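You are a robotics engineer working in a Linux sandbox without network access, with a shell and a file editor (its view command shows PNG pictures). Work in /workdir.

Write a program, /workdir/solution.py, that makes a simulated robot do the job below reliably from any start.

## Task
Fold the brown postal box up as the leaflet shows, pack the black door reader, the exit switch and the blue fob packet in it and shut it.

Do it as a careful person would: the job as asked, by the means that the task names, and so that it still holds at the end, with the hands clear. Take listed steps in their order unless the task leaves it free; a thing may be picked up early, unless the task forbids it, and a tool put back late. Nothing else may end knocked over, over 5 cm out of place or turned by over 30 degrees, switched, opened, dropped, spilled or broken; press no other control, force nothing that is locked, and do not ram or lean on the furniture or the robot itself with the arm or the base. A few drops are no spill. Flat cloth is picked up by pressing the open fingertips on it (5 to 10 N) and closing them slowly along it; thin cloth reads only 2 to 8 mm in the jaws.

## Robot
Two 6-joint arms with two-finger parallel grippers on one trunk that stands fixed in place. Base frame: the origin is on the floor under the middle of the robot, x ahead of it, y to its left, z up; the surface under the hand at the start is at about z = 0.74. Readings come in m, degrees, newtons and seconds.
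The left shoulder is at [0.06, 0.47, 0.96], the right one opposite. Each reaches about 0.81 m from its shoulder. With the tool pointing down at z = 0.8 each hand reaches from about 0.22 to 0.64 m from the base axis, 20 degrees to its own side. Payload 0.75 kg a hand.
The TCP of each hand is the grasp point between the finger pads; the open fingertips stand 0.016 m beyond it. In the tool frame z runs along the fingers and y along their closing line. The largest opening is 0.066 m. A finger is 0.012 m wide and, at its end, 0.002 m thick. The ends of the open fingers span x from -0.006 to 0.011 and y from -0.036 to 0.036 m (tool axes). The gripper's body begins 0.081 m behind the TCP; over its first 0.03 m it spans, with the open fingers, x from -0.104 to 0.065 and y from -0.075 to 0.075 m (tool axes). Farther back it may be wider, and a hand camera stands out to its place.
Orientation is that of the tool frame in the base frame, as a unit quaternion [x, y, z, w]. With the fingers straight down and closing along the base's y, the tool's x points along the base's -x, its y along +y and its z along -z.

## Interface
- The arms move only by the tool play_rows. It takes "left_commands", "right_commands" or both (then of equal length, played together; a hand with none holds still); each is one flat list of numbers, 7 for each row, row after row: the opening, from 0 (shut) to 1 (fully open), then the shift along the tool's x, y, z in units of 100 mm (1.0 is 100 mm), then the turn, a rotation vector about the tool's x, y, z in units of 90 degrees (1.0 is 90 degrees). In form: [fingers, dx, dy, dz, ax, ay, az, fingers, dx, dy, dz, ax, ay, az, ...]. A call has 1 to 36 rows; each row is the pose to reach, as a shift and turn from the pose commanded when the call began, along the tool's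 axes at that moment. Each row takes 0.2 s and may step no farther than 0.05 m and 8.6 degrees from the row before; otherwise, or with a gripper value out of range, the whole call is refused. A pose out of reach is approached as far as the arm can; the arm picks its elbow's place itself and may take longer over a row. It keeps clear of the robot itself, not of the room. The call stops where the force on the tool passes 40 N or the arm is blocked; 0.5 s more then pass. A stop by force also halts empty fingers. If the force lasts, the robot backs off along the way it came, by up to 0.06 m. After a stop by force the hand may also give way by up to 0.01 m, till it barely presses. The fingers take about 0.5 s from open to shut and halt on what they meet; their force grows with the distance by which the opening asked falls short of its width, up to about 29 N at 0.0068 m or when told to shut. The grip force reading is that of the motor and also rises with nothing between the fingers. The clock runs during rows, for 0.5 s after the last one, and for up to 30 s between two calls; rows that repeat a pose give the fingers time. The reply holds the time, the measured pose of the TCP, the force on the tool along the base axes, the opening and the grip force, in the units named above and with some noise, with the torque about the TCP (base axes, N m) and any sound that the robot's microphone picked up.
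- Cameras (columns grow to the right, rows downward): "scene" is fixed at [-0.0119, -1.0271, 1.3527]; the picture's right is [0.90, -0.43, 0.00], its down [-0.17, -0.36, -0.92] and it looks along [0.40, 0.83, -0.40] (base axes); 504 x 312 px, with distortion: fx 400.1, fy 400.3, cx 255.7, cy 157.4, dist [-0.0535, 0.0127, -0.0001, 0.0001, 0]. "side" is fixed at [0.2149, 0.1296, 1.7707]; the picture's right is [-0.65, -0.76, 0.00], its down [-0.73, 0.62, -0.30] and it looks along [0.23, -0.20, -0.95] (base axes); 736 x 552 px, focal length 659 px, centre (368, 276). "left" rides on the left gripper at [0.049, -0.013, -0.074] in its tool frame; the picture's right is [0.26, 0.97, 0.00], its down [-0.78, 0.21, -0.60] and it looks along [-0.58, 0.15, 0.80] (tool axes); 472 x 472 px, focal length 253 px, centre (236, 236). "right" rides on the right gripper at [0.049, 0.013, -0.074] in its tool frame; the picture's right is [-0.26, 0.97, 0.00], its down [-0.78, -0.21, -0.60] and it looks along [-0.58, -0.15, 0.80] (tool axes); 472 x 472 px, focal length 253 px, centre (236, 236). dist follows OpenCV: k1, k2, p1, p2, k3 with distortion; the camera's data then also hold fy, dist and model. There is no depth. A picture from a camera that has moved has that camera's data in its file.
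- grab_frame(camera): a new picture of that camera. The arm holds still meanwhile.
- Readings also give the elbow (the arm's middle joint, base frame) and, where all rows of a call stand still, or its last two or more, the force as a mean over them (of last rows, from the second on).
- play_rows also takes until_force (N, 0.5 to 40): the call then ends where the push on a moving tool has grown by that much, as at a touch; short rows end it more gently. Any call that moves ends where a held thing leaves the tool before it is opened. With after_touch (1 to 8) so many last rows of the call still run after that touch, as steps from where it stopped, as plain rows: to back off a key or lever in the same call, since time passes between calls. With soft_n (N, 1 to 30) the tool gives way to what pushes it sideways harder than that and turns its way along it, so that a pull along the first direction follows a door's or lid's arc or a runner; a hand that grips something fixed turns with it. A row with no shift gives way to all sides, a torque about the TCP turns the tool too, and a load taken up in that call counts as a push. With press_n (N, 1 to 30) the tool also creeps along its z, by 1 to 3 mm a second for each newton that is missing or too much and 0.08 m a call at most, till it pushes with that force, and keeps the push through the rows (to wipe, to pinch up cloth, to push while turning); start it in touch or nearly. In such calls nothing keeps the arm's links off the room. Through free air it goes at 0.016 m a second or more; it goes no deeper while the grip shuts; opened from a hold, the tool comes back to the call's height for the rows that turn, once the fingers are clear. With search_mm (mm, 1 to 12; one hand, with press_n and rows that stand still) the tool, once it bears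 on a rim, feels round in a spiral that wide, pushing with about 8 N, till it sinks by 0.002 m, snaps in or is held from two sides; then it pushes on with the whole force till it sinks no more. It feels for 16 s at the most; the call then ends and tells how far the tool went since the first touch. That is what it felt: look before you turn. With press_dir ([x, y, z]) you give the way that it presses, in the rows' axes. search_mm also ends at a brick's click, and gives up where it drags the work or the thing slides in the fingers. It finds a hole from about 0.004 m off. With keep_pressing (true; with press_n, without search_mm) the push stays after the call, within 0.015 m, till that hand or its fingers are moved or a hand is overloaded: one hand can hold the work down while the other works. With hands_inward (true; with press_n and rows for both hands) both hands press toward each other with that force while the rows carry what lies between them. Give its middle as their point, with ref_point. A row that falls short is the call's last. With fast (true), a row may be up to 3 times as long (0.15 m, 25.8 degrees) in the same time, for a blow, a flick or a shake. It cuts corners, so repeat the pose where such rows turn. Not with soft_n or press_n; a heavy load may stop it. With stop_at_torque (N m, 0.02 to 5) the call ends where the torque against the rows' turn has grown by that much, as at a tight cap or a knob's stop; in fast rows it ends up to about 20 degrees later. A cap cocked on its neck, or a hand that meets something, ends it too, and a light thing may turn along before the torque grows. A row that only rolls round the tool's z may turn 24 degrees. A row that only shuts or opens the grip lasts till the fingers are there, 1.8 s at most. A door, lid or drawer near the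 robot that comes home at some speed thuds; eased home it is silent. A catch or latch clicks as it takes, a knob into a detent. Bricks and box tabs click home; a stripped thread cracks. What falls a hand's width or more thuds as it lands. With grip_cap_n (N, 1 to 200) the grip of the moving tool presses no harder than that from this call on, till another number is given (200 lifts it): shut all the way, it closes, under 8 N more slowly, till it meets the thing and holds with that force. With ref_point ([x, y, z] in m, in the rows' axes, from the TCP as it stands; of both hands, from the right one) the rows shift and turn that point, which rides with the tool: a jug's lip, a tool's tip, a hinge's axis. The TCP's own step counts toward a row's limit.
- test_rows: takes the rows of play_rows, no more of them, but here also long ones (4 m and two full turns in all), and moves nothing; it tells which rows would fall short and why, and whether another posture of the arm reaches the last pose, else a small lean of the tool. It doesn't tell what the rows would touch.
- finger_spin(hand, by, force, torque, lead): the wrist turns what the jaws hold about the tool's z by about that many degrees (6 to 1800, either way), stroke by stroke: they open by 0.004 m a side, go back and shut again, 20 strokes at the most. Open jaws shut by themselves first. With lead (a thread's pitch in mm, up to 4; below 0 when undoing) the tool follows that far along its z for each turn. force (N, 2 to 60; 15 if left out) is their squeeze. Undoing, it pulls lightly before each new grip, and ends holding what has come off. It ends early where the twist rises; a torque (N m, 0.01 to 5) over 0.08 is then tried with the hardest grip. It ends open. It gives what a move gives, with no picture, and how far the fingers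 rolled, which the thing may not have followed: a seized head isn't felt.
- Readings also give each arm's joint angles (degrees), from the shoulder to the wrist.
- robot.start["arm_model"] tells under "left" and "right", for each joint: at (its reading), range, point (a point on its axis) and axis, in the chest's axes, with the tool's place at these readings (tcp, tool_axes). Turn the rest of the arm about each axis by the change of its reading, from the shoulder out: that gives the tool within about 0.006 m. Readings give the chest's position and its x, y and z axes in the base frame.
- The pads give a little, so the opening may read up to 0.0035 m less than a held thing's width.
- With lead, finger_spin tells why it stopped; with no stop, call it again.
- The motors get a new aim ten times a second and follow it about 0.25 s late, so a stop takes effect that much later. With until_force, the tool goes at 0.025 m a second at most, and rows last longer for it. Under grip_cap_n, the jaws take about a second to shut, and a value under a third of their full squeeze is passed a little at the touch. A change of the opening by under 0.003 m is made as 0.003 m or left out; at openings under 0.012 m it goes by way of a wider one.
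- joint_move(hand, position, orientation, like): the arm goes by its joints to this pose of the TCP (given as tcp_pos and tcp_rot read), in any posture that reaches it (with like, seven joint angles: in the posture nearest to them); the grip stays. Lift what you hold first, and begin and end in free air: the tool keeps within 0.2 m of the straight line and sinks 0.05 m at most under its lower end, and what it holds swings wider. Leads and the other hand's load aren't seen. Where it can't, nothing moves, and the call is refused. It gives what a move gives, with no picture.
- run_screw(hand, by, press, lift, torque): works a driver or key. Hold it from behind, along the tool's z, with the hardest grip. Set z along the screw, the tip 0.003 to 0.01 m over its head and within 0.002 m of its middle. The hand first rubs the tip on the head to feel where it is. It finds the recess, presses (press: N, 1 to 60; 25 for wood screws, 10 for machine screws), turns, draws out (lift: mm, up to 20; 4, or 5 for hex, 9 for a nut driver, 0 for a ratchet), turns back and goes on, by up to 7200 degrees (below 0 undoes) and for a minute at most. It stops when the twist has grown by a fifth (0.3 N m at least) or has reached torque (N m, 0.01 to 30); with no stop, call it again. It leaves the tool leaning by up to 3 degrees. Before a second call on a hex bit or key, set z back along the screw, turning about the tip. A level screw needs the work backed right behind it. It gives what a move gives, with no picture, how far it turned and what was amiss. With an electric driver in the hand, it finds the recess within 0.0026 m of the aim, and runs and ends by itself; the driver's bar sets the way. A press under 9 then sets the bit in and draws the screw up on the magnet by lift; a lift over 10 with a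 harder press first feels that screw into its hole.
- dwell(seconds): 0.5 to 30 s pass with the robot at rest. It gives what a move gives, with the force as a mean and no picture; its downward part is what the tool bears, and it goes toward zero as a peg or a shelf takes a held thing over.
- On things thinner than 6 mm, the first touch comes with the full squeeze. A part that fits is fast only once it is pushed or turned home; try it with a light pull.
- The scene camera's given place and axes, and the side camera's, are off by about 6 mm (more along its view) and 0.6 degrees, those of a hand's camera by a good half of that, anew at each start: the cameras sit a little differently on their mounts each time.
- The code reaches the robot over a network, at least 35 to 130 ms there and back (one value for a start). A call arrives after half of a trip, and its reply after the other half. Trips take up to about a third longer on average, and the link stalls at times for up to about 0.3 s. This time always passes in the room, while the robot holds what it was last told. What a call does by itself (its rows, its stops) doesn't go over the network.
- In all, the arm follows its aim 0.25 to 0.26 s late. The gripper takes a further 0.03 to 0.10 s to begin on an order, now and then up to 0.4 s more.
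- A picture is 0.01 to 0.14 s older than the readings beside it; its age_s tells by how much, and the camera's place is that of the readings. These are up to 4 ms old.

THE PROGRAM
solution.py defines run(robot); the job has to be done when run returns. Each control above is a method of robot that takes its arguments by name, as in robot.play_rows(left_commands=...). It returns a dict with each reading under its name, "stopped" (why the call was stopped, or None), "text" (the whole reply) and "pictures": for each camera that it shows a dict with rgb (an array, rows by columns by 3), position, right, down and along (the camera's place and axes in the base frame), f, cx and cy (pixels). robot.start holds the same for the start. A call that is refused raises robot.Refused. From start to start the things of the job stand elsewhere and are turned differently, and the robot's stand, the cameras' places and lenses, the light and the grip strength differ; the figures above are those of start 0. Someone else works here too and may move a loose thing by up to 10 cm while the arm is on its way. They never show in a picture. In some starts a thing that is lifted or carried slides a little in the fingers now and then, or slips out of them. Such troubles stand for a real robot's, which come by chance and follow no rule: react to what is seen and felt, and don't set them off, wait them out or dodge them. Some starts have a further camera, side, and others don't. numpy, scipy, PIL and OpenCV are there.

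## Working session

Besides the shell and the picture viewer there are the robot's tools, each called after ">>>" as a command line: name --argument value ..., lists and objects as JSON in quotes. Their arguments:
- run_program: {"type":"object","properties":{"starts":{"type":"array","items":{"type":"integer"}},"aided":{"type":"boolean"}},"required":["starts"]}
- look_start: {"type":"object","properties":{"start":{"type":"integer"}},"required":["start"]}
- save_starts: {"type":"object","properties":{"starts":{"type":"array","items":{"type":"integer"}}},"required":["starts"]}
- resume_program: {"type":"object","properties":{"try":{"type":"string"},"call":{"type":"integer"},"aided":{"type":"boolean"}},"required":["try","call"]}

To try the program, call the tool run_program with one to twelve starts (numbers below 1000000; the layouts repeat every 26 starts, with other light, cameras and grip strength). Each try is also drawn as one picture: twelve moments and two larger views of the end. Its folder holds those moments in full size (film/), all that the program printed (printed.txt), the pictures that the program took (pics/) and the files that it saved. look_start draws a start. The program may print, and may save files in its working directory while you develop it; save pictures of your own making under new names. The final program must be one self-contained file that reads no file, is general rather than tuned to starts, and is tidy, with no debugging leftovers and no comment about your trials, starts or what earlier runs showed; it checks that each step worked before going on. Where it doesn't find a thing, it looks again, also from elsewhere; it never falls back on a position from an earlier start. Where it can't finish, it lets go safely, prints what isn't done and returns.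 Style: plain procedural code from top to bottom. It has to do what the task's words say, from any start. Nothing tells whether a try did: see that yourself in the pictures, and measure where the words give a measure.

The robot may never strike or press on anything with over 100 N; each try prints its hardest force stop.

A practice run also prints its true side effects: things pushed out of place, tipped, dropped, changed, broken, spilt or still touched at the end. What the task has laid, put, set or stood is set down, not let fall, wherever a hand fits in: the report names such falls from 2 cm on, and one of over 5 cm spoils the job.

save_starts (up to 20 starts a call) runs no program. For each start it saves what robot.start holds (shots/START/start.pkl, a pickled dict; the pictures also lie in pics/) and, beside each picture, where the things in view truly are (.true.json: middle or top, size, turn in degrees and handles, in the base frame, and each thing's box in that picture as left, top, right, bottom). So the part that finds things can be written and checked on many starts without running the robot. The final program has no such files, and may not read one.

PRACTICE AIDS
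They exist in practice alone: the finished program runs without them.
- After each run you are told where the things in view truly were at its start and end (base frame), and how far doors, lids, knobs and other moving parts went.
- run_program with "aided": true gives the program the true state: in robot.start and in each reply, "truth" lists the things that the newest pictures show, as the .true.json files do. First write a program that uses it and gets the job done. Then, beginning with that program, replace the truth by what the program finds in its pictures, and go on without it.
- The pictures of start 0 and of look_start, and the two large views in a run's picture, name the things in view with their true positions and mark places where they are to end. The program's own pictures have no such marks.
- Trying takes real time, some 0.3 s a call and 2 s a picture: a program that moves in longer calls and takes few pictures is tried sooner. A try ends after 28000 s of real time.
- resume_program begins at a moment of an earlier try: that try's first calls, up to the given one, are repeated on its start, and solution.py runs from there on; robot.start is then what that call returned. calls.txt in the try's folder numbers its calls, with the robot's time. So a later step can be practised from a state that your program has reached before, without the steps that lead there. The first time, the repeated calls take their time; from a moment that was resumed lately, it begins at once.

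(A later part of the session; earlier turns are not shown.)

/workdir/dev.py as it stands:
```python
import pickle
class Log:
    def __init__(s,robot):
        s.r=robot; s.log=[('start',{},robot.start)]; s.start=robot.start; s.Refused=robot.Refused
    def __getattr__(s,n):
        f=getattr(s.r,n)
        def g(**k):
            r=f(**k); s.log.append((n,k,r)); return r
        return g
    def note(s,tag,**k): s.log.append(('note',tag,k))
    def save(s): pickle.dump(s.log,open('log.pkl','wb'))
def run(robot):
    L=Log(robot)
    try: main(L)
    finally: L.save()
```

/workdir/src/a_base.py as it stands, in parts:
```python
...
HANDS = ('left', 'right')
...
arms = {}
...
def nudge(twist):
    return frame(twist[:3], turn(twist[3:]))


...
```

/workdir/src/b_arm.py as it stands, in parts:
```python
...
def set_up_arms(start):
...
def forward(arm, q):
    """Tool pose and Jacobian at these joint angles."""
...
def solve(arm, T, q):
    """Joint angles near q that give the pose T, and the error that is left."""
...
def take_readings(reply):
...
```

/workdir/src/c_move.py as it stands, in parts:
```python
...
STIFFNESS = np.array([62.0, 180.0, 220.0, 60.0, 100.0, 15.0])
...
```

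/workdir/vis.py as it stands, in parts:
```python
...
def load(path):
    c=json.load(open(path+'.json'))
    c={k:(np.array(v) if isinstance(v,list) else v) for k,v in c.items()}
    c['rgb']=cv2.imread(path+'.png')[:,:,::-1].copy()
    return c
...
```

```bash
cd /workdir && cat src/g_moves.py src/dev.py cal.py clear2.py aid.py drag.py e17.py lib.py
```

```text
# ---------------------------------------------------------------- moves round the box (mm, in the box's frame)

CORNER = np.array([8.5, 0, 16.6])
WIDE = JAWS / MM


def heading(degrees, lean=0):
    """The tool's axes when its tips lean toward this heading, with the closing line level."""
    return rot('z', degrees) @ rot('y', -lean) @ DOWN


def placed(point, R, finger=0, width=WIDE):
    """The tool pose that puts one fingertip (1 or -1; 0 for the middle between them) at a point."""
    return job.box @ frame((point - R @ (CORNER + [0, finger * width / 2, 0])) * MM, R)


def raised(T, height):
    return frame([0, 0, height * MM]) @ T


def on_panel(panel, point, **angles):
    return apply(folded(panel, {**job.angles, **angles}), np.array(point, float) * MM) / MM


def wrench(T, *loads):
    """The force and torque at the TCP that make up these (point, force) pairs."""
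    total = np.zeros(6)
    for point, force in loads:
        force = job.box[:3, :3] @ force
        total += np.r_[force, cross(apply(job.box, point * MM) - T[:3, 3], force)]
    return total


def travel(hand, T, grip=None, height=100):
    """Lifts the hand clear, carries it over and lowers it to T."""
    arm, level = arms[hand], TABLE + height * MM
    above = [raised(pose, max(0, level - pose[2, 3]) / MM) for pose in (arm.aim, T)]
    move(**{hand: [way(above[0]), way(above[1], grip), way(T)]}, step=0.04)


def release(hand, height=40):
    """Takes the push off and lifts the hand."""
    arm = arms[hand]
    move(**{hand: [way(push=[0, 0, 0]), way(raised(arm.aim, 6)), way(raised(arm.aim, height))]}, step=0.012)


def park(hand):
    travel(hand, frame([0.33, 0.33 if hand == 'left' else -0.33, 0.95], DOWN))


def pin(hand, x, y, R, force=14):
    """Holds the card down with the shut fingers."""
    T = placed(np.array([x, y, 3]), R)
    travel(hand, raised(T, 10), 0)
    settle(hand, within=3 * MM, tries=2)
    move(**{hand: [way(T), way(push=[0, 0, -force])]}, step=0.005)


def wait(seconds):
    take_readings(job.robot.dwell(seconds=seconds))


def spanning(inner, outer, R, finger):
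    """The tool pose nearest to the axes R with one fingertip at outer and the other at inner."""
    line = finger * unit(outer - inner)
    axis = cross(R[:, 1], line)
    return placed((inner + outer) / 2, turn(axis * np.arcsin(np.linalg.norm(axis)) / (np.linalg.norm(axis) + 1e-9)) @ R)


def fingertip(hand, finger):
    arm = arms[hand]
    return apply(inv(job.box) @ arm.pose, (CORNER + [0, finger * arm.width / MM / 2, 0]) * MM) / MM


def prise(hand, panel, edge, R, length, top=34, press=28, squeeze=10):
    """Bends a flat flap up: one finger holds the card down while the other grips the flap's edge and lifts it."""
    arm, out = arms[hand], CREASES[panel][2]
    finger, outer = np.sign(R[:, 1] @ out), np.array([*edge, -0.5]) + out * 4.5
    inner = outer - out * WIDE + 3.5 * Z
    T = spanning(inner, outer, R, finger)
    travel(hand, raised(T, 9), JAWS)
    settle(hand)
    move(**{hand: [way(T), way(push=wrench(T, (inner, -16 * Z), (outer, -2 * Z)))]}, step=0.004)
    rp('press', hand, panel)
    move(**{hand: way(grip=0)}, rest=5, options=dict(grip_cap_n=squeeze))
    rp('squeeze', hand, panel)
    first, inner, span = arm.pose, fingertip(hand, -finger), arm.width / MM
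    arm.aim, arm.aim_q, arm.turned_at = first, arm.q.copy(), arm.q.copy()
    path = []
    for angle in np.radians(np.arange(0, top + 1, 3)):
        run, rise = span - length * (1 - np.cos(angle)), length * np.sin(angle) - 3
        tilt, width = np.arctan2(rise, run) + 3 / span, np.hypot(run, rise)
        swing = hinge(inner * MM, cross(out, Z), tilt)
        T = job.box @ swing @ frame(out * (width - span) / 2 * MM) @ inv(job.box) @ first
        outer = inner + out * run + Z * rise
        path.append(way(T, push=wrench(T, (inner, -press * Z), (outer, min(2.5, 12 * angle) * Z - (2 + 14 * tilt) * out))))
    for a, b in ((0, 1), (1, 3), (3, 6), (6, 20)):
        move(**{hand: path[a:b]}, step=0.006)
        rp('lifted', hand, panel)
        if job.reply['stopped'] or arm.width < 0.04:
            break
    else:
        wait(3)
    move(**{hand: way(grip=JAWS)}, rest=2, options=dict(grip_cap_n=200))
    release(hand)


def sweep(hand, panel, edge, R, top):
    """Folds a bent flap over with the pad of one finger and holds it there till the crease has set."""
    out = CREASES[panel][2]
    finger, edge = np.sign(R[:, 1] @ out), np.array([*edge, 0.0])

    def stage(angle):
        axes = folded(panel, {**job.angles, panel: angle})[:3, :3]
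        tip = on_panel(panel, edge, **{panel: angle}) - 9 * (Z if angle < 90 else axes @ out)
        tip[2] = max(tip[2], 2.5)
        push = axes @ (Z * np.interp(angle, [15, 90], [2, 4]) - out * np.interp(angle, [30, 70], [7, 0]))
        return placed(tip, R, finger), job.box[:3, :3] @ push

    start = job.angles[panel]
    T, outward = stage(start)[0], job.box[:3, :3] @ out
    travel(hand, raised(frame(outward * 9 * MM) @ T, 3), JAWS)
    settle(hand, within=2 * MM)
    path = [way(T), way(push=-outward * (7 if start < 45 else 2)), way()]
    path += [way(T, push=push) for T, push in map(stage, np.linspace(start, top, 2 + int((top - start) / 7))[1:])]
    move(**{hand: path}, step=0.006)
    rp('swept', hand, panel)
    wait(8)
    rp('held', hand, panel)
    back = [stage(angle)[0] for angle in np.linspace(top, 0.6 * (top - 25), 6)]
    clear = frame(outward * 10 * MM) @ back[-1]
    move(**{hand: [way(T, push=[0, 0, 0]) for T in back] + [way(clear), way(raised(clear, 40))]}, step=0.012)


def fold_ear(hand, ear, lean):
    """Turns an ear in with one finger, then pinches it to its side wall so that the crease sets."""
    side, (x, y), out = CREASES[ear]
    across, R = np.sign(x) * X, heading(-90, lean)
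    finger = -np.sign(x)

    def stage(angle, width, gap):
        point = on_panel(ear, np.array([x, y, -gap]) + out * 36 + across * 5, **{ear: angle})
        return way(placed(point, R, finger, width), width * MM)

    start = job.angles[ear]
    first = stage(start, 10, 22)
    travel(hand, first.T, first.grip)
    path = [stage(angle, np.interp(angle, [30, 90], [10, WIDE]), np.interp(angle, [0, 90, 130], [12, 8, 3]))
            for angle in np.linspace(start, 130, 2 + int((130 - start) / 12))]
    move(**{hand: path}, step=0.01)
    rp('turned', hand, ear, side)
    wall = on_panel(side, np.array([x, y, 0]) + across * 5 - out * 33)
    move(**{hand: way(placed(wall, R, -finger, 14), 14 * MM)}, step=0.005, rest=2, options=dict(grip_cap_n=12))
    rp('pinched', hand, ear, side)
    wait(8)
    rp('held', hand, ear, side)
    opened = placed(wall + across * 6, R, -finger, WIDE)
    move(**{hand: [way(opened, JAWS), way(raised(opened, 45))]}, step=0.008, options=dict(grip_cap_n=200))

import pickle, time
np.set_printoptions(precision=1,suppress=True,linewidth=170)
class Log:
    def __init__(s,robot):
        s.r=robot; s.log=[('start',{},robot.start)]; s.start=robot.start; s.Refused=robot.Refused; s.n=globals().get('N0',0)
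    def __getattr__(s,n):
        f=getattr(s.r,n)
        def g(**k):
            r=f(**k); s.n+=1; s.log.append((n,k,r)); return r
        return g
    def note(s,tag,**k): s.log.append(('note',tag,k))
    def save(s): pickle.dump(s.log,open('log.pkl','wb'))
def truth(r=None):
    return {t['name'].replace('brown postal box','').strip():t for t in (r or job.reply).get('truth',[])}
OUT=[]
def say(*a):
    s=' '.join(str(x) for x in a); OUT.append(f'[{job.robot.n}] '+s)
def mark(tag):
    st=pickle.dumps(({k:v for k,v in vars(job).items() if k not in('robot','reply','shots')},arms))
    job.robot.note('mark',name=tag,n=job.robot.n,state=st); say('MARK',tag)
def restore(robot):
    import base64
    j,a=pickle.loads(base64.b64decode(STATE)); vars(job).update(j); arms.update(a); job.reply=robot.start; job.shots=[]
    for x in arms.values(): x.push=np.r_[x.push,0,0,0][:6]
def run(robot):
    L=Log(robot); job.robot=L
    try:
        if 'STATE' in globals(): restore(L)
        main(L)
    except Exception:
        import traceback; say(traceback.format_exc()); print('EXC')
    finally:
        L.save(); open('out.txt','w').write('\n'.join(OUT)+'\n')
def az_of(h,p):
    s=arms[h].points[1]; return np.degrees(np.arctan2(p[1]-s[1],p[0]-s[0]))
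def calib():
    b=truth()['']['centre']; rough=np.array([b[0],b[1],0]); job.box=box_frame(*rough)
    sights=[];fingers=[]
    move(left=way(frame([0.33,0.33,0.98],DOWN),JAWS),right=way(frame([0.33,-0.33,0.98],DOWN),JAWS))
    views={'left':[(-0.07,0.02,0.2,0,-15,0),(-0.07,0.08,0.11,0,0,-50),(0.03,0.13,0.1,0,0,-110),(0.0,0.1,0.06,10,0,20),(-0.05,-0.05,0.08,10,0,40)],
           'right':[(-0.08,-0.24,0.19,0,-15,40),(-0.1,-0.26,0.10,15,0,20),(-0.03,-0.3,0.08,10,0,110),(-0.1,-0.16,0.07,25,0,-20),(-0.06,-0.18,0.06,25,0,70)]}
    for h in HANDS:
        for i,(x,y,z,lean,pitch,yaw) in enumerate(views[h]):
            p=apply(job.box,[x,y,z]); az=az_of(h,p)
            R=rot('z',az)@rot('y',-lean)@rot('z',yaw-az)@rot('y',-pitch)@DOWN
            move(**{h:way(frame(p,R))},rest=1)
            shot=look(h)
            m,info,n=sight_fingers(shot)
            if n>25: fingers.append((h,m,info))
            s=sight_blank(shot,(40,40,25,15,8,4,3) if i==0 else (20,10,5,3,3)); sights.append(s)
            rms=calibrate(sights,fingers,rough)
            if i==4: say(h,n,m[:3]*1000,s.count,round(rms,2),np.degrees(arms[h].offsets),arms[h].mount[:3]*1000,(place_of(job.box)-rough)*1000,'miss',miss(h)[:3]*1000)
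        move(**{h:way(frame([0.33,0.33 if h=='left' else -0.33,0.95],DOWN))})

TIP=np.array([0.003,0,0.0168])
def tip_at(p,R,side=0,w=0):
    """pose with a fingertip at box point p (mm); R in box axes"""
    return job.box@frame(np.array(p)*MM-R@(TIP+[0,side*w/2,0]),R)
def tips(h):
    a=arms[h]; return (apply(inv(job.box)@a.pose,[TIP+[0,s*a.width/2,0] for s in (-1,1)])*1000).round(1).tolist()
def st(tag,h,*names):
    T=truth(); b=T.get('')
    say(tag,tips(h),'w',round(arms[h].width*1000,1),'F',arms[h].force,'g',job.reply[h+'_grasp_force'],{n:T[n]['now'] for n in names if n in T},b and (b['centre'],b['yaw'],b.get('tilt')),job.reply['stopped'] or '',*[l for l in job.reply['text'].split('\n') if 'sound' in l or 'hear' in l])
def lean(h,p,deg,yaw):
    """tool leaning away from its shoulder by deg, yaw = heading of tool -x; in box axes"""
    az=az_of(h,apply(job.box,np.array(p)*MM))
    return job.box[:3,:3].T@rot('z',az)@rot('y',-deg)@rot('z',yaw-az)@DOWN
def pin(h,p,R,force=8):
    x,y=p
    move(**{h:[way(tip_at([x,y,70],R),0),way(tip_at([x,y,10],R))]}); settle(h,within=2*MM)
    move(step=0.005,**{h:[way(tip_at([x,y,3],R)),way(push=[0,0,-force])]})

def hand_spheres(hand,w):
    S=[(3-0.07*d,s*(w*500+1+0.21*d),17-d,5+0.27*d) for s in(-1,1) for d in (4,12,22,35,50,68,84)]
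    S+=[(0,42,-90,30),(0,-42,-90,30),(0,0,-100,36),(0,0,-135,33),(0,0,-170,33),(0,0,-205,36),(-82,0,-105,30),(-45,0,-115,22),(52,-13 if hand=='left' else 13,-80,19)]
    return np.array(S)*MM
def arm_spheres(hand,q,w):
    a=arms[hand]; T=np.eye(4); P=[]
    for j in range(6):
        P.append(apply(T,a.points[j])); T=T@hinge(a.points[j],a.axes[j],q[j]-a.at[j])
    S=hand_spheres(hand,w); S[:,:3]=apply(T@a.tool,S[:,:3])
    return np.vstack([S,[[*(P[2]+(P[4]-P[2])*t),0.033] for t in np.linspace(0,0.9,7)]])
def gap(qs=None):
    A,B=[arm_spheres(h,(qs or {}).get(h,arms[h].q+arms[h].offsets),arms[h].grip*JAWS) for h in HANDS]
    return round(1000*(np.linalg.norm(A[:,None,:3]-B[None,:,:3],axis=2)-A[:,None,3]-B[None,:,3]).min())
NAMES={'right':'near','left':'far'}
def angles():
    out={}
    for n,t in truth().items():
        if 'now' in t: out[n.replace('right','near').replace('left','far').replace('lid wing','wing')]=t['now']
    return out
def observe(*a,**k):
    if not hasattr(job,'angles'): job.angles={n:0.0 for n in CREASES}
    job.angles.update({n:v for n,v in angles().items() if n in CREASES})
    P,Q=[],[]
    for n,t in truth().items():
        n=n.replace('right','near').replace('left','far').replace('lid wing','wing')
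        if n=='': P.append([0,0]); Q.append(t['centre'][:2])
        if n in('front wall','back wall','near side','far side') or (n in ('lid','lid flap','wall top') and abs(job.angles[CREASES[n][0]])<2 and abs(job.angles['back wall'])<2):
            P.append(np.array(CREASES[n][1])*MM); Q.append(t['pivot'][:2])
    P,Q=np.array(P,float),np.array(Q,float)
    if len(P)<3: say('observe: few',len(P)); return
    p,q=P-P.mean(0),Q-Q.mean(0); yaw=np.arctan2((p[:,0]*q[:,1]-p[:,1]*q[:,0]).sum(),(p*q).sum())
    T=box_frame(*(Q.mean(0)-rot('z',np.degrees(yaw))[:2,:2]@P.mean(0)),yaw)
    if not hasattr(job,'to_cal'): job.to_cal=job.box@inv(T)
    job.box=job.to_cal@T
def show(tag='',cam=None):
    if cam: job.reply={**job.reply,'truth':job.robot.grab_frame(camera=cam)['truth']}
    observe(); say(tag,place_of(job.box)*[1000,1000,57.3],{k:v for k,v in job.angles.items() if abs(v)>1},'t',job.reply['clock'],'gap',gap())
def rp(tag,h,*N):
    a=arms[h]; A=angles(); b=truth().get('')
    say(tag,*[' '.join('%.1f'%v for v in fingertip(h,s))+' |' for s in(-1,1)],'F',*a.force.round().astype(int),'g',job.reply[h+'_grasp_force'],[A.get(n) for n in N],*(np.round(apply(inv(job.box)@job.to_cal,b['centre'])*1000).astype(int) if b else ''),('gap',gap()) if gap()<15 else '',(job.reply['stopped'] or '')[:90],*[l for l in job.reply['text'].split('\n') if 'sound' in l or 'hear' in l])
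def drag(goal):
    spots={'left':(np.array([-20,30,3]),heading(-50,15)),'right':(np.array([-20,-230,3]),heading(40,15))}
    for h,(p,R) in spots.items(): travel(h,raised(placed(p,R),10),0)
    move(step=0.005,**{h:[way(placed(p,R)),way(push=[0,0,-4])] for h,(p,R) in spots.items()})
    d=unit(goal[:3,3]-job.box[:3,3]); job.box=goal
    move(step=0.008,rest=2,**{h:[way(push=d*2-Z*4),way(placed(p,R))] for h,(p,R) in spots.items()})
    for h in HANDS: rp('dragged',h)
    move(step=0.01,**{h:[way(push=[0,0,0]),way(raised(arms[h].aim,30))] for h in HANDS})
def main(robot):
    set_up_arms(robot.start); job.shots=[]; calib(); show('cal','left'); job.box=job.box
    drag(box_frame(0.42,max(0.16,job.box[1,3]+0.02),0)); show('moved'); mark('moved')
    travel('right',placed(np.array([0,-280,100]),heading(30,10)))
    prise('left','far side',(139.5,0),heading(-90,15),48); show('','left')
    prise('left','near side',(-139.5,0),heading(-90,5),48); show('','left')
    prise('left','inner wall',(0,183),heading(0,0),50,top=45); show('','left'); park('left')
    prise('right','far wing',(127.5,-220),heading(90,28),40.5); show('','right')
    prise('right','near wing',(-127.5,-220),heading(90,5),40.5); show('','right')
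    prise('right','lid flap',(0,-322),heading(0,5),39); show('','right')
import pickle,sys,glob
exec(''.join(open(f).read() for f in sorted(glob.glob('/workdir/src/[a-z]_*.py'))))
np.set_printoptions(precision=2,suppress=True,linewidth=190)
def logof(n): return pickle.load(open(glob.glob(f'/workdir/runs/{n:03d}*')[0]+'/log.pkl','rb'))
def state(n,name=None):
    m=[r for k,t,r in logof(n) if k=='note' and t=='mark' and name in(None,r['name'])][-1]
    j,a=pickle.loads(m['state']); vars(job).update(j); arms.update(a)
def shots_of(n):
    out=[]
    for k,a,r in logof(n):
        if k=='note': continue
        if 'left_tcp_pos' in r: take_readings(r)
        if k=='grab_frame':
            c=a['camera']; s=shot_of(r['pictures'][c],c if c in HANDS else None); s.truth=r.get('truth'); s.name=c; out.append(s)
    return out
def canvas(shot,k=3): return cv2.resize(shot.rgb[...,::-1].astype(np.uint8),None,fx=k,fy=k,interpolation=cv2.INTER_CUBIC)
def dots(im,at,k=3,col=(0,0,255),r=1):
    for u,v in at*k:
        if abs(u)<1e4 and abs(v)<1e4: cv2.circle(im,(int(u),int(v)),r,col,-1)
def rect(s,cam,x0,x1,y0,y1,z,k,grid=10):
    xs=x0+(np.arange(int((x1-x0)*k))+.5)/k; ys=y1-(np.arange(int((y1-y0)*k))+.5)/k
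    Xg,Yg=np.meshgrid(xs,ys); uv=(pixels(s,apply(inv(cam),np.stack([Xg,Yg,0*Xg+z],-1)*MM))-.5).astype(np.float32)
    im=cv2.remap(s.rgb[...,::-1].astype(np.uint8),uv[...,0],uv[...,1],cv2.INTER_CUBIC)
    for x in range(int(np.ceil(x0/grid))*grid,int(x1),grid):
        for y in range(int(np.ceil(y0/grid))*grid,int(y1),grid): cv2.circle(im,(int((x-x0)*k),int((y1-y)*k)),2,(0,0,255),-1)
        cv2.putText(im,str(x),(int((x-x0)*k)-14,14),0,.4,(255,255,255))
    for y in range(int(np.ceil(y0/grid))*grid,int(y1),grid): cv2.putText(im,str(y),(0,int((y1-y)*k)+4),0,.4,(255,255,255))
    return im
```

View /workdir/start0/pics/000_scene.png

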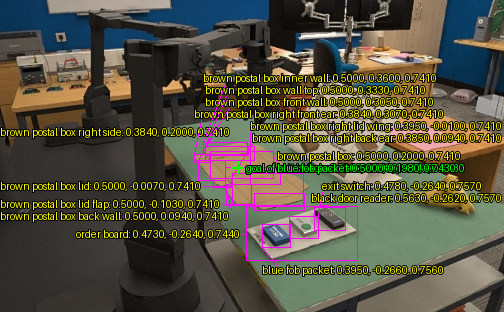

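View /workdir/start0/pics/000_side.png

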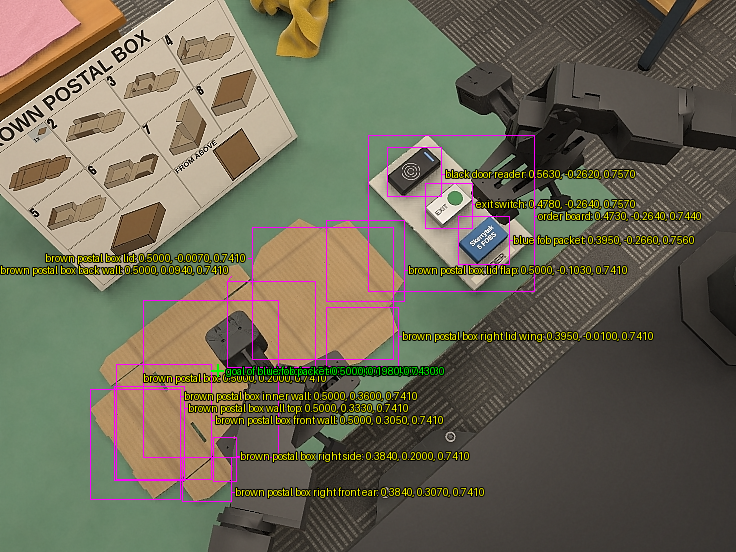

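```bash
cd /workdir && ls runs | tail -12 && ls runs/030_start22 runs/030_start22/film && cat runs/030_start22/out.txt && nproc && free -g && cat build.sh
```

```text
021_start22
022_start22
023_start22
024_start22
025_start22
026_start22
027_start22
028_start22
029_start22
030_start0
030_start22
030_start4
runs/030_start22:
calls.txt
film
film.png
log.pkl
out.txt
pics
printed.txt
solution.py

runs/030_start22/film:
00_0s.png
01_15s.png
02_36s.png
03_50s.png
04_60s.png
05_86s.png
06_99s.png
07_121s.png
08_137s.png
09_155s.png
10_184s.png
11_195s.png
[12] left 52 [ 0.2 -1.1  0.1] 124 0.53 [ 0.3 -0.1  0.1 -0.3 -2.   1.8] [-0.5 -0.9  0.5] [ 5.9 -0.8 -2.6] miss [4.3 0.6 1.9]
[24] right 51 [ 0.8 -0.8  2.3] 129 0.6 [ 0.5  0.2  0.1 -1.4 -2.7 -1. ] [1.3 0.  2.2] [7.4 0.1 3.2] miss [-1.7  2.1  1.7]
[26] cal [457.4 150.1   0.2] {} t 43.7 gap 503
[30] dragged -20.5 29.0 2.9 | -20.5 29.0 2.9 | F 3 -1 4 g 24.3 [] 10 -4 1  
[30] dragged -16.3 -232.8 2.6 | -16.3 -232.8 2.6 | F 3 1 5 g 25.6 [] 10 -4 1  
[31] moved [428.8 165.7   0. ] {} t 55.0 gap 120
[31] MARK moved
[38] press 80.0 0.8 3.3 | 144.8 0.4 0.1 | F -8 4 24 g 0.1 [0.0] 0 -1 2  
[39] squeeze 85.9 0.7 3.1 | 143.0 0.4 0.5 | F -1 2 23 g 7.7 [0.0] 4 -1 1  
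[40] lifted 86.3 0.9 3.2 | 143.2 0.6 0.6 | F -6 4 34 g 9.3 [-0.0] 4 -1 1  
[41] lifted 86.1 1.3 3.2 | 142.8 1.1 5.6 | F 7 0 30 g 8.6 [6.1] 4 -1 1  
[42] lifted 86.1 1.5 3.2 | 141.3 1.2 12.9 | F 7 0 28 g 9.4 [15.2] 4 0 1  
[43] lifted 86.2 2.2 3.8 | 135.6 1.8 27.2 | F 8 2 31 g 9.8 [33.8] 4 0 1  
[47]  [427.5 164.9  -0.3] {'far side': 14.2} t 86.3 gap 142
[51] press -140.6 -1.1 -0.3 | -75.6 -0.4 2.8 | F -1 2 27 g 0.0 [0.0] 0 0 1  
[52] squeeze -140.4 -0.8 -0.2 | -77.4 -0.3 2.7 | F -2 3 32 g 7.8 [-0.0] -1 0 1  
[53] lifted -139.2 -1.0 0.2 | -79.1 -0.6 2.7 | F 0 1 0 g 0.4 [0.3] 1 0 2  stopped in row 4 (left hand): the force on the tool passed its limit at 40 N (the readings
[56]  [428.1 164.9  -0.3] {'far side': 14.2} t 104.2 gap 137
[62] press -0.7 123.0 3.5 | -1.4 188.6 0.0 | F -4 -1 31 g 0.1 [-0.0] 0 0 2  
[63] squeeze -0.7 130.5 2.8 | -1.5 188.4 -0.0 | F -5 3 34 g 7.5 [0.0] 1 3 2  
[64] lifted -0.6 131.4 2.8 | -1.5 186.7 -0.0 | F 0 0 3 g 0.0 [0.0] 1 4 2  stopped in row 4 (left hand): the force on the tool passed its limit at 42 N (the readings
[67]  [429.3 168.8  -0.1] {'far side': 14.2} t 125.8 gap 315
[74] press 134.2 -219.2 -0.8 | 69.2 -220.0 1.9 | F -6 -3 25 g 0.0 [0.0] 0 -1 2  
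[75] squeeze 131.4 -219.6 -0.6 | 75.4 -220.0 1.6 | F 2 0 23 g 9.1 [0.1] 4 -1 2  
[76] lifted 130.9 -219.1 -0.3 | 78.2 -219.8 1.9 | F 0 -1 1 g 0.9 [0.9] 3 -1 2  stopped in row 4 (right hand): the force on the tool passed its limit at 44 N (the reading
[79]  [432.1 168.    0.1] {'far side': 14.2} t 148.3 gap 325
[83] press -65.5 -219.6 3.4 | -131.1 -219.0 0.3 | F 1 -2 27 g 0.0 [0.0] 0 0 2  
[84] squeeze -69.6 -219.0 3.2 | -130.0 -218.7 0.3 | F -4 -5 27 g 9.6 [0.0] -3 0 2  
[85] lifted -69.4 -219.1 3.1 | -129.9 -218.8 0.5 | F -6 -6 36 g 8.5 [0.2] -3 0 2  
[86] lifted -69.6 -219.1 2.9 | -129.8 -218.8 4.6 | F -7 -4 34 g 8.1 [6.4] -3 0 2  
[87] lifted -69.7 -219.2 2.9 | -128.6 -218.7 10.8 | F -9 -5 31 g 8.3 [15.7] -3 0 2  
[88] lifted -69.6 -218.6 2.9 | -123.2 -218.3 22.7 | F -12 -4 32 g 9.8 [35.1] -3 0 2  
[92]  [431.8 169.8  -0.1] {'far side': 14.2, 'near wing': 15.3} t 173.7 gap 220
[98] press 0.9 -325.3 -0.6 | 0.5 -260.1 2.7 | F -2 0 25 g 0.0 [0.1] 0 -1 2  
[99] squeeze 1.0 -325.0 -0.5 | 0.9 -266.5 2.1 | F -3 -4 31 g 8.3 [0.1] 0 -3 2  
[100] lifted 1.3 -324.3 -0.4 | 1.2 -267.3 2.0 | F 0 -1 3 g 2.5 [0.6] 0 -3 2  stopped in row 4 (right hand): the force on the tool passed its limit at 40 N (the reading
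[103]  [431.8 170.8   0. ] {'far side': 14.2, 'near wing': 15.3} t 195.0 gap 346
2
               total        used        free      shared  buff/cache   available
Mem:               3           0           3           0           0           3
Swap:              0           0           0
#!/bin/bash
# build.sh exp.py [run_dir mark]
cd /workdir
cat src/[a-z]_*.py > solution.py
if [ -n "$2" ]; then python3 - "$2" "$3" >> solution.py <<'PY'
import pickle,sys,base64
L=pickle.load(open(sys.argv[1]+'/log.pkl','rb'))
m=[r for n,k,r in L if n=='note' and k=='mark' and r['name']==sys.argv[2]][-1]
print('STATE =',repr(base64.b64encode(m['state']).decode())); print('N0 =',m['n']); print('resume call',m['n'],file=sys.stderr)
PY
fi
cat src/dev.py $1 >> solution.py
python3 -m py_compile solution.py
```

```bash
cd /workdir && ls pics | head -50; ls runs/030_start22/pics; python3 -c "
import cv2
im=cv2.imread('shots/0/pics/000_side.png') if __import__('os').path.exists('shots/0/pics/000_side.png') else None
print(None if im is None else im.shape)
"; ls shots/0 shots/0/pics; ls /tmp/*.png | head -50
```

```text
blank_mean.png
scene_a.png
side_a.png
side_b.png
t.png
000_left.json
000_left.png
000_right.json
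000_right.png
000_scene.json
000_scene.png
000_side.json
000_side.png
003_left.json
003_left.png
006_left.json
006_left.png
008_left.json
008_left.png
012_left.json
012_left.png
014_left.json
014_left.png
018_right.json
018_right.png
020_right.json
020_right.png
023_right.json
023_right.png
027_right.json
027_right.png
029_right.json
029_right.png
032_left.json
032_left.png
059_left.json
059_left.png
070_left.json
070_left.png
084_left.json
084_left.png
099_right.json
099_right.png
115_right.json
115_right.png
128_right.json
128_right.png
(552, 736, 3)
shots/0:
pics
start.pkl

shots/0/pics:
000_left.json
000_left.png
000_left.true.json
000_right.json
000_right.png
000_right.true.json
000_scene.json
000_scene.png
000_scene.true.json
000_side.json
000_side.png
000_side.true.json
/tmp/m.png
```

```bash
cd /workdir && python3 -c "
import cv2,glob,json,numpy as np
for s in range(26):
    f=glob.glob(f'shots/{s}/pics/000_side.png')
    print(s,bool(f),end='; ')
im=cv2.imread('shots/0/pics/000_side.png')
c=im[0:300,0:310]
M=cv2.getRotationMatrix2D((150,150),-35,1)
c=cv2.resize(c,None,fx=4,fy=4,interpolation=cv2.INTER_CUBIC)
M=cv2.getRotationMatrix2D((600,600),-35,1)
cv2.imwrite('/tmp/leaf.png',cv2.warpAffine(c,M,(1300,1200))[150:1000])
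"; cat shots/0/pics/000_side.true.json | head -c 5000
```

```text
0 True; 1 True; 2 True; 3 True; 4 True; 5 True; 6 True; 7 True; 8 True; 9 True; 10 True; 11 True; 12 True; 13 True; 14 True; 15 True; 16 True; 17 True; 18 True; 19 True; 20 True; 21 True; 22 True; 23 True; 24 True; 25 True; {"time_s": 0.0, "things": [{"name": "brown postal box", "centre": [0.5, 0.2, 0.741], "size": [0.183, 0.163, 0.003], "yaw": -180.0, "tilt": 0, "foot_top_z": [0.74, 0.743], "box": [143, 300, 278, 457]}, {"name": "black door reader", "centre": [0.563, -0.262, 0.757], "size": [0.09, 0.044, 0.018], "yaw": -89.0, "tilt": 0, "foot_top_z": [0.748, 0.766], "box": [387, 147, 441, 196]}, {"name": "brown postal box inside", "top": [0.5, 0.198, 0.743], "size": [0.156, 0.126], "yaw": -180.0}, {"name": "exit switch", "centre": [0.478, -0.264, 0.757], "size": [0.07, 0.044, 0.018], "yaw": -89.0, "tilt": 0, "foot_top_z": [0.748, 0.766], "box": [425, 183, 472, 228]}, {"name": "blue fob packet", "centre": [0.395, -0.266, 0.756], "size": [0.07, 0.045, 0.017], "yaw": -89.0, "tilt": 0, "foot_top_z": [0.748, 0.765], "box": [458, 216, 509, 264]}, {"name": "brown postal box right back ear", "centre": [0.385, 0.094, 0.741], "handles": [[0.389, 0.074, 0.741]], "moves": "turns", "axis": [-1.0, 0.0, 0.0], "pivot": [0.384, 0.121, 0.741], "now": 0.0, "shut_open": [90.0, 0.0]}, {"name": "brown postal box right side", "centre": [0.384, 0.2, 0.741], "moves": "turns", "axis": [0.0, 1.0, 0.0], "pivot": [0.409, 0.2, 0.741], "now": 0.0, "shut_open": [90.0, 0.0], "box": [213, 437, 236, 481]}, {"name": "brown postal box right lid wing", "centre": [0.395, -0.01, 0.741], "handles": [[0.381, -0.021, 0.741]], "moves": "turns", "axis": [0.0, 1.0, 0.0], "pivot": [0.413, -0.007, 0.741], "now": 0.0, "shut_open": [90.0, 0.0], "box": [326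, 307, 398, 366]}, {"name": "brown postal box right front ear", "centre": [0.384, 0.307, 0.741], "handles": [[0.389, 0.33, 0.741]], "moves": "turns", "axis": [1.0, 0.0, 0.0], "pivot": [0.384, 0.278, 0.741], "now": -0.0, "shut_open": [90.0, 0.0], "box": [182, 457, 231, 501]}, {"name": "brown postal box back wall", "centre": [0.5, 0.094, 0.741], "moves": "turns", "axis": [-1.0, 0.0, 0.0], "pivot": [0.5, 0.118, 0.741], "now": -0.0, "shut_open": [90.0, 0.0], "box": [227, 281, 315, 367]}, {"name": "order board", "centre": [0.473, -0.264, 0.744], "size": [0.14, 0.26, 0.008], "yaw": -89.0, "tilt": 0, "foot_top_z": [0.74, 0.748], "box": [368, 135, 534, 291]}, {"name": "brown postal box lid", "centre": [0.5, -0.007, 0.741], "moves": "turns", "axis": [-1.0, 0.0, 0.0], "pivot": [0.5, 0.07, 0.741], "now": 0.0, "shut_open": [90.0, 0.0], "box": [252, 227, 393, 359]}, {"name": "brown postal box front wall", "centre": [0.5, 0.305, 0.741], "moves": "turns", "axis": [1.0, 0.0, 0.0], "pivot": [0.5, 0.281, 0.741], "now": -0.0, "shut_open": [90.0, 0.0], "box": [116, 364, 211, 479]}, {"name": "brown postal box lid flap", "centre": [0.5, -0.103, 0.741], "handles": [[0.5, -0.115, 0.741]], "moves": "turns", "axis": [-1.0, 0.0, 0.0], "pivot": [0.5, -0.083, 0.741], "now": 0.0, "shut_open": [90.0, 0.0], "box": [326, 220, 404, 301]}, {"name": "brown postal box wall top", "centre": [0.5, 0.333, 0.741], "moves": "turns", "axis": [1.0, 0.0, 0.0], "pivot": [0.5, 0.329, 0.741], "now": -0.0, "shut_open": [90.0, 0.0], "box": [114, 386, 184, 480]}, {"name": "brown postal box inner wall", "centre": [0.5, 0.36, 0.741], "handles": [[0.5, 0.375, 0.741]], "moves": "turns", "axis": [1.0, 0.0, 0.0], "pivot": [0.5, 0.336, 0.741], "now": 0.0, "shut_open": [90.0, 0.0], "box": [90, 389, 180, 499]}]}
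```

View /tmp/leaf.png

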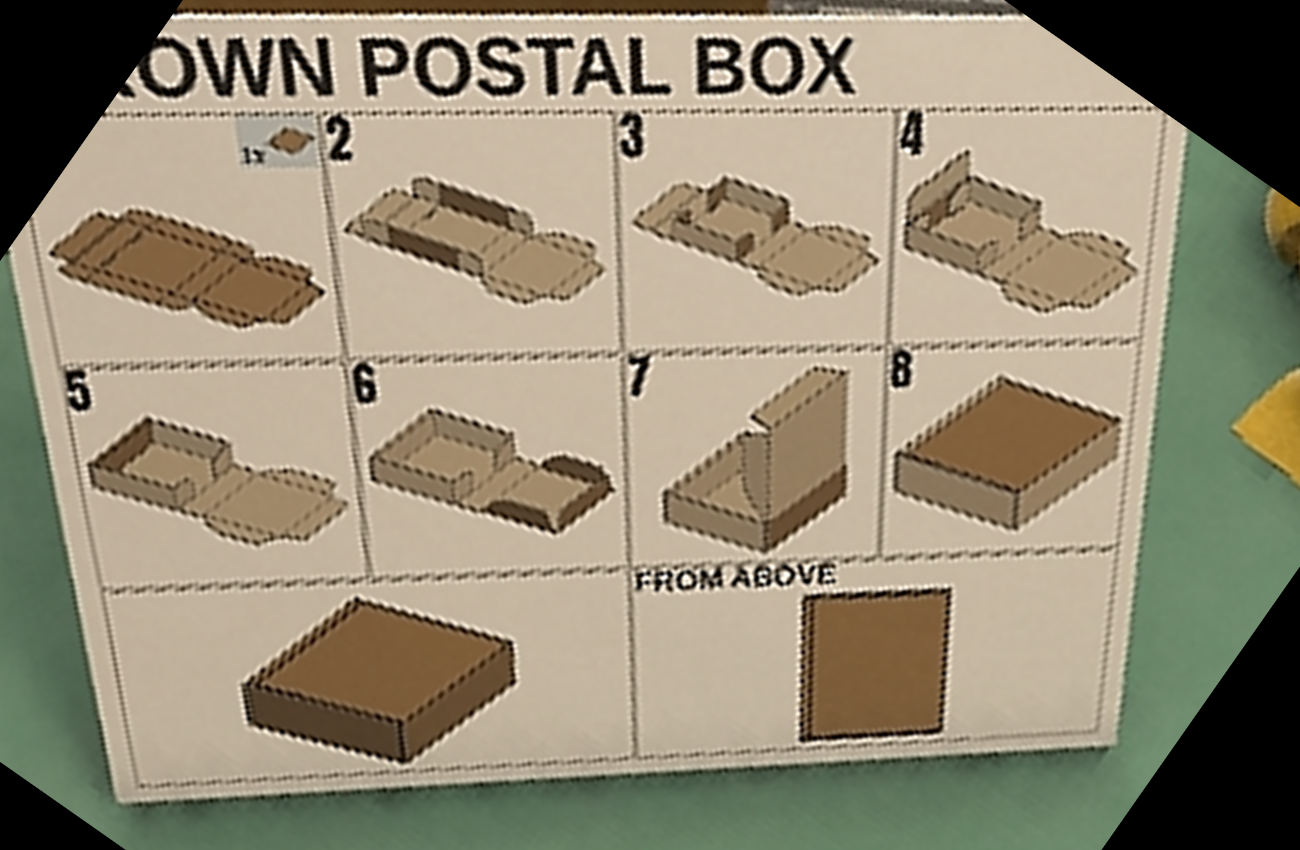

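```bash
cd /workdir && cat > an8.py <<'E'
exec(open('lib.py').read())
import glob
rows=[]
for d in sorted(glob.glob('runs/02[6-9]*')+glob.glob('runs/030*')):
    L=pickle.load(open(d+'/log.pkl','rb'))
    if 'arm_model' not in L[0][2]: continue
    set_up_arms(L[0][2])
    known={h:False for h in HANDS}
    for k,a,r in L[1:]:
        if k=='note' or 'left_tcp_pos' not in r: continue
        take_readings(r)
        if k!='play_rows': continue
        for h in HANDS:
            arm=arms[h]
            if h+'_commands' in a:
                c=np.array(a[h+'_commands'][-7:])
                arm.sent=arm.sent@nudge(np.r_[c[1:4]/10,c[4:]*np.pi/2])
                if r['stopped']: arm.sent=arm.read; continue
                qc,_=solve(arm,arm.sent,arm.q)
                J=forward(arm,arm.q)[1]
                w=np.r_[r[h+'_wrist_force'],r[h+'_moment']]
                rows.append((qc-arm.q,J,w))
print(len(rows))
dq=np.array([r[0] for r in rows]); tau=np.array([-r[1].T@r[2] for r in rows])
for j in range(6):
    A=np.c_[dq[:,j],np.ones(len(dq))]; c=np.linalg.lstsq(A,tau[:,j],rcond=None)[0]
    print(j,c,'rms',np.std(tau[:,j]-A@c),'of',np.std(tau[:,j]))
for r in rows[20:70]:
    print(np.degrees(r[0]),r[2][:3],-np.linalg.solve(r[1].T,STIFFNESS*r[0])[:3])
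E
python3 an8.py; grep -h stopped runs/030_start22/calls.txt | head -3; python3 - <<'E'
import pickle
L=pickle.load(open('/workdir/runs/030_start22/log.pkl','rb'))
print([r['text'] for k,a,r in L if k=='play_rows' and r['stopped']][0])
E
```

```text
296
0 [52.01 -0.  ] rms 0.38634255197225914 of 0.6775385525308539
1 [163.55   1.25] rms 3.0227608430189687 of 5.330868225556663
2 [125.4    0.58] rms 1.5186314381639492 of 2.59787460057371
3 [ 9.13 -0.09] rms 0.39454136297094766 of 0.4158100201626507
4 [41.35  0.03] rms 0.7623498554078603 of 0.851998458560287
5 [ 1.62 -0.01] rms 0.07691127559216694 of 0.07897538791246433
[ 0.16  0.74  0.15  0.67 -0.34 -0.64] [0.1 0.1 0.5] [-1.06  0.03  7.31]
[ 0.43  1.   -0.59  0.5   0.06 -0.43] [0.9 0.  1.2] [-14.64 -16.14   5.92]
[ 0.13  1.15  0.25  0.56  0.13 -0.5 ] [ 0.4  1.3 10.3] [-3.44  1.72  8.53]
[ 0.42  1.67 -0.28  0.53  0.2  -0.44] [ 0.  -1.8  9.8] [-14.35 -15.77  10.13]
[ 0.42 -0.06  0.68  0.67  0.27 -0.71] [ 3.3 -1.7  5. ] [ 8.68 -7.15 -1.1 ]
[1.98 0.17 0.37 0.59 0.18 0.25] [3.1 0.1 4.3] [6.63 1.46 0.33]
[ 0.03 -0.97 -0.39  0.58 -0.07 -0.26] [ 1.6  0.3 -2.1] [ 0.39 -1.22 -7.11]
[ 0.63 -0.69 -0.89  0.62  0.21 -0.74] [ 0.5  0.8 -1.6] [ -8.25 -11.06  -5.99]
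[ 0.09 -0.98  0.22  0.85 -0.34 -0.91] [ 2.1  3.8 -0.3] [ 9.34 11.87 -2.16]
[-0.23 -0.07  0.4   0.32 -0.65 -0.46] [-4.3  1.3  0.7] [ 18.4  -10.29   1.63]
[-0.18 -1.83  0.77  0.19 -0.82 -0.34] [ 1.4 -2.1 -1.4] [ 54.1  -29.5   -7.62]
[-0.13 -1.75  1.    0.16 -0.68 -0.11] [ 4.9 -2.4 -1.9] [ 59.12 -32.1   -6.98]
[-0.03 -1.36  0.19  0.03 -0.05  0.31] [ 4.2 -2.  -2.1] [ 23.33 -12.6   -7.2 ]
[ 0.6  -0.79  0.35  0.45  0.15 -0.28] [ 5.7 -2.2  0.8] [18.65 -9.47 -4.86]
[-0.14  2.52  1.01 -0.06 -0.01 -0.52] [-1.6  0.7 19.2] [-0.35 -0.4  14.35]
[0.56 2.2  1.4  0.24 0.69 0.28] [ 6.  -2.1 15.1] [10.02 -4.67 10.3 ]
[ 0.25 -1.02  0.38 -0.44 -0.48  0.54] [ 3.  -1.7 -1.7] [ 24.43 -12.72  -4.56]
[ 0.23 -1.66  0.61 -0.22 -1.09  0.78] [ 0.  -0.1 -2.7] [ 42.82 -22.79  -2.72]
[ 0.73  1.63 -0.9   0.38  0.11  0.36] [ 0.7 -0.7  0.9] [-13.06  20.72  13.88]
[ 0.89  1.32 -1.5  -0.03  0.46  0.91] [-0.8  1.6  1. ] [-17.35  28.46   8.98]
[ 1.01  1.16 -1.21 -0.11  0.34  1.22] [-1.6  2.6  1. ] [-13.29  24.43   8.05]
[ 0.9   1.15 -0.43  0.2   0.15  0.82] [0.1 0.1 1.7] [-6.05 13.51  9.38]
[-0.95  0.85 -0.88 -0.1  -0.86  0.43] [-8.5  4.3  5.9] [-11.42  11.28  11.83]
[-0.18  3.54  0.18  0.17 -0.08  0.81] [-5.8  6.  30.2] [-11.57  14.7   31.77]
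[0.26 3.31 0.6  0.47 0.12 0.61] [-3.8  3.8 28.1] [-6.3   9.26 28.81]
[-0.5   3.81  0.76 -0.99 -1.5   0.06] [-3.9  1.  32.5] [-6.47  4.72 31.38]
[ 0.33 -0.89 -0.71 -0.03  0.39  0.53] [-0.2  0.5 -0.7] [-6.29  5.45 -7.81]
[ 0.04 -0.69 -0.09 -0.63  0.2   0.32] [ 2.8 -1.2 -0.6] [ 3.27 -1.45 -6.1 ]
[ 0.39 -0.02 -0.56  1.63 -0.5  -1.09] [-1.9 -3.9  3.8] [-7.16 -1.9   5.22]
[-0.14 -1.82  0.03  1.09 -0.02 -0.79] [ 1.7  3.7 -2. ] [  9.8   23.98 -10.25]
[ 0.09 -2.08  0.02  1.56 -0.37 -1.24] [ 1.7  1.5 -2.6] [ 12.51  29.94 -10.25]
[ 0.06  3.58  2.04  1.91  0.78 -2.1 ] [-6.8 -8.9 30.3] [ 4.8  24.72 21.2 ]
[-0.23  1.02 -0.74 -0.22 -0.28 -0.01] [-4.2  2.   5. ] [-22.4   10.     7.69]
[-0.45 -0.42 -0.86 -0.29 -0.04 -0.31] [-1.   0.4 -0.7] [-14.77   5.51  -2.33]
[-0.27 -0.65 -0.21 -0.63  0.38  0.3 ] [ 3.1 -1.6 -1.3] [-1.88 -0.11 -5.83]
[-0.26 -0.81 -0.23 -0.65  0.24  0.85] [ 2.3 -1.  -2.1] [-0.23 -0.32 -6.56]
[-0.22 -0.98 -0.2  -0.73  0.29  0.75] [ 2.2 -2.  -1.9] [ 1.53 -1.12 -7.88]
[ 0.45 -1.07  0.48 -0.31 -0.21  0.31] [ 3.6 -1.6 -2. ] [15.45 -6.83 -7.05]
[-0.17 -0.99 -0.93 -0.5   0.19  0.69] [-1.3  0.4 -2.2] [-10.58   4.73  -9.  ]
[ 0.21  0.35  0.19  0.28  0.45 -0.19] [0.1 0.3 1.3] [ 0.45 -0.8   3.69]
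[-0.22 -0.95  0.22 -1.06  0.59  1.13] [ 1.1 -1.8 -1.3] [  0.65  -2.38 -20.18]
[ 0.58 -0.89  0.15 -1.9   0.51  2.17] [ 2.3 -1.9 -1.2] [ -0.84   3.78 -25.82]
[-0.92  0.75 -0.98 -1.13  0.06  0.49] [-4.   0.2  5.1] [-20.47  10.8    2.1 ]
[ 0.23 -0.77 -0.68 -0.48  0.53  0.8 ] [ 0.1 -0.2 -1.9] [ -4.19   4.46 -12.81]
[ 0.08  2.47  0.5  -0.62 -3.2   0.23] [-19.6   8.5  32.2] [ 5.37 -1.92 26.19]
[ 0.4   0.51 -1.27 -0.51  0.62  0.69] [-3.7  2.5  0.8] [-44.95  23.32  -1.49]
[ 0.6  -0.72  0.33 -0.31  0.03  0.41] [ 2.2 -1.2 -0.2] [14.44 -6.51 -4.45]
[ 0.34 -1.37 -0.29 -0.21 -0.06  0.26] [-0.3  1.3 -1.1] [ 6.66 -3.01 -7.72]
[ 0.88  0.6   0.61 -0.14 -0.48  0.78] [-0.5  0.1 -0.2] [ 7.38 -1.42  9.74]
[ 0.49  0.73 -0.88  0.12 -0.12 -0.08] [-1.   0.7  0. ] [-11.69  14.43   5.57]
clock: 101.4
left_tcp_pos: [0.313, 0.1631, 0.7578]
left_tcp_rot: [0.717, 0.696, -0.015, 0.028]
left_wrist_force: [0.3, 0.6, 0.2]
left_moment: [-0.02, 0.01, -0.02]
left_grip_width: 0.0601
left_grasp_force: 0.4
left_joint angles: [49.7, 29.5, 0.0, 112.0, 2.7, 35.2, -44.1]
left_elbow: [0.189, 0.3178, 1.1919]
right_tcp_pos: [0.4315, -0.1198, 0.8626]
right_tcp_rot: [-0.237, 0.969, 0.019, 0.064]
right_wrist_force: [0.9, 0.7, -0.5]
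right_moment: [0.02, 0.06, -0.02]
right_grip_width: 0.0
right_grasp_force: 25.8
right_joint angles: [44.0, 32.3, 0.0, 81.6, -2.0, 58.8, 17.3]
right_elbow: [0.2119, -0.3239, 1.1821]
left joints allow a turn about the tool's z of: [130.0, -220.0]
chest position: [-0.0, 0.0, 0.96]
chest axes: [[1.0, 0.0, 0.0], [0.0, 1.0, 0.0], [0.0, 0.0, 1.0]]
stops so far: 1, the hardest at 40 N
stopped in row 4 (left hand): the force on the tool passed its limit at 40 N (the readings are from after the stop); the commanded pose is now the measured one
```

```bash
cd /workdir && cat >> an8.py <<'E'
im=np.full((800,1500,3),255,np.uint8)
for j in range(6):
    x0,y0=(j%3)*500+250,(j//3)*400+200
    sx=220/np.abs(np.degrees(dq[:,j])).max(); sy=180/np.abs(tau[:,j]).max()
    cv2.line(im,(x0-240,y0),(x0+240,y0),(180,)*3); cv2.line(im,(x0,y0-190),(x0,y0+190),(180,)*3)
    for g in range(-6,7):
        if abs(g*sx)<240: cv2.line(im,(int(x0+g*sx),y0-4),(int(x0+g*sx),y0+4),(0,0,255))
    for a,b in zip(np.degrees(dq[:,j]),tau[:,j]): cv2.circle(im,(int(x0+a*sx),int(y0-b*sy)),2,(0,0,0),-1)
    cv2.putText(im,f'j{j} taumax {np.abs(tau[:,j]).max():.2f}',(x0-240,y0-170),0,.6,(255,0,0))
cv2.imwrite('/tmp/m.png',im)
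E
sed -i '/^for r in rows\[20:70\]/,+1d' an8.py; python3 an8.py >/dev/null
```

```text
(no output)
```

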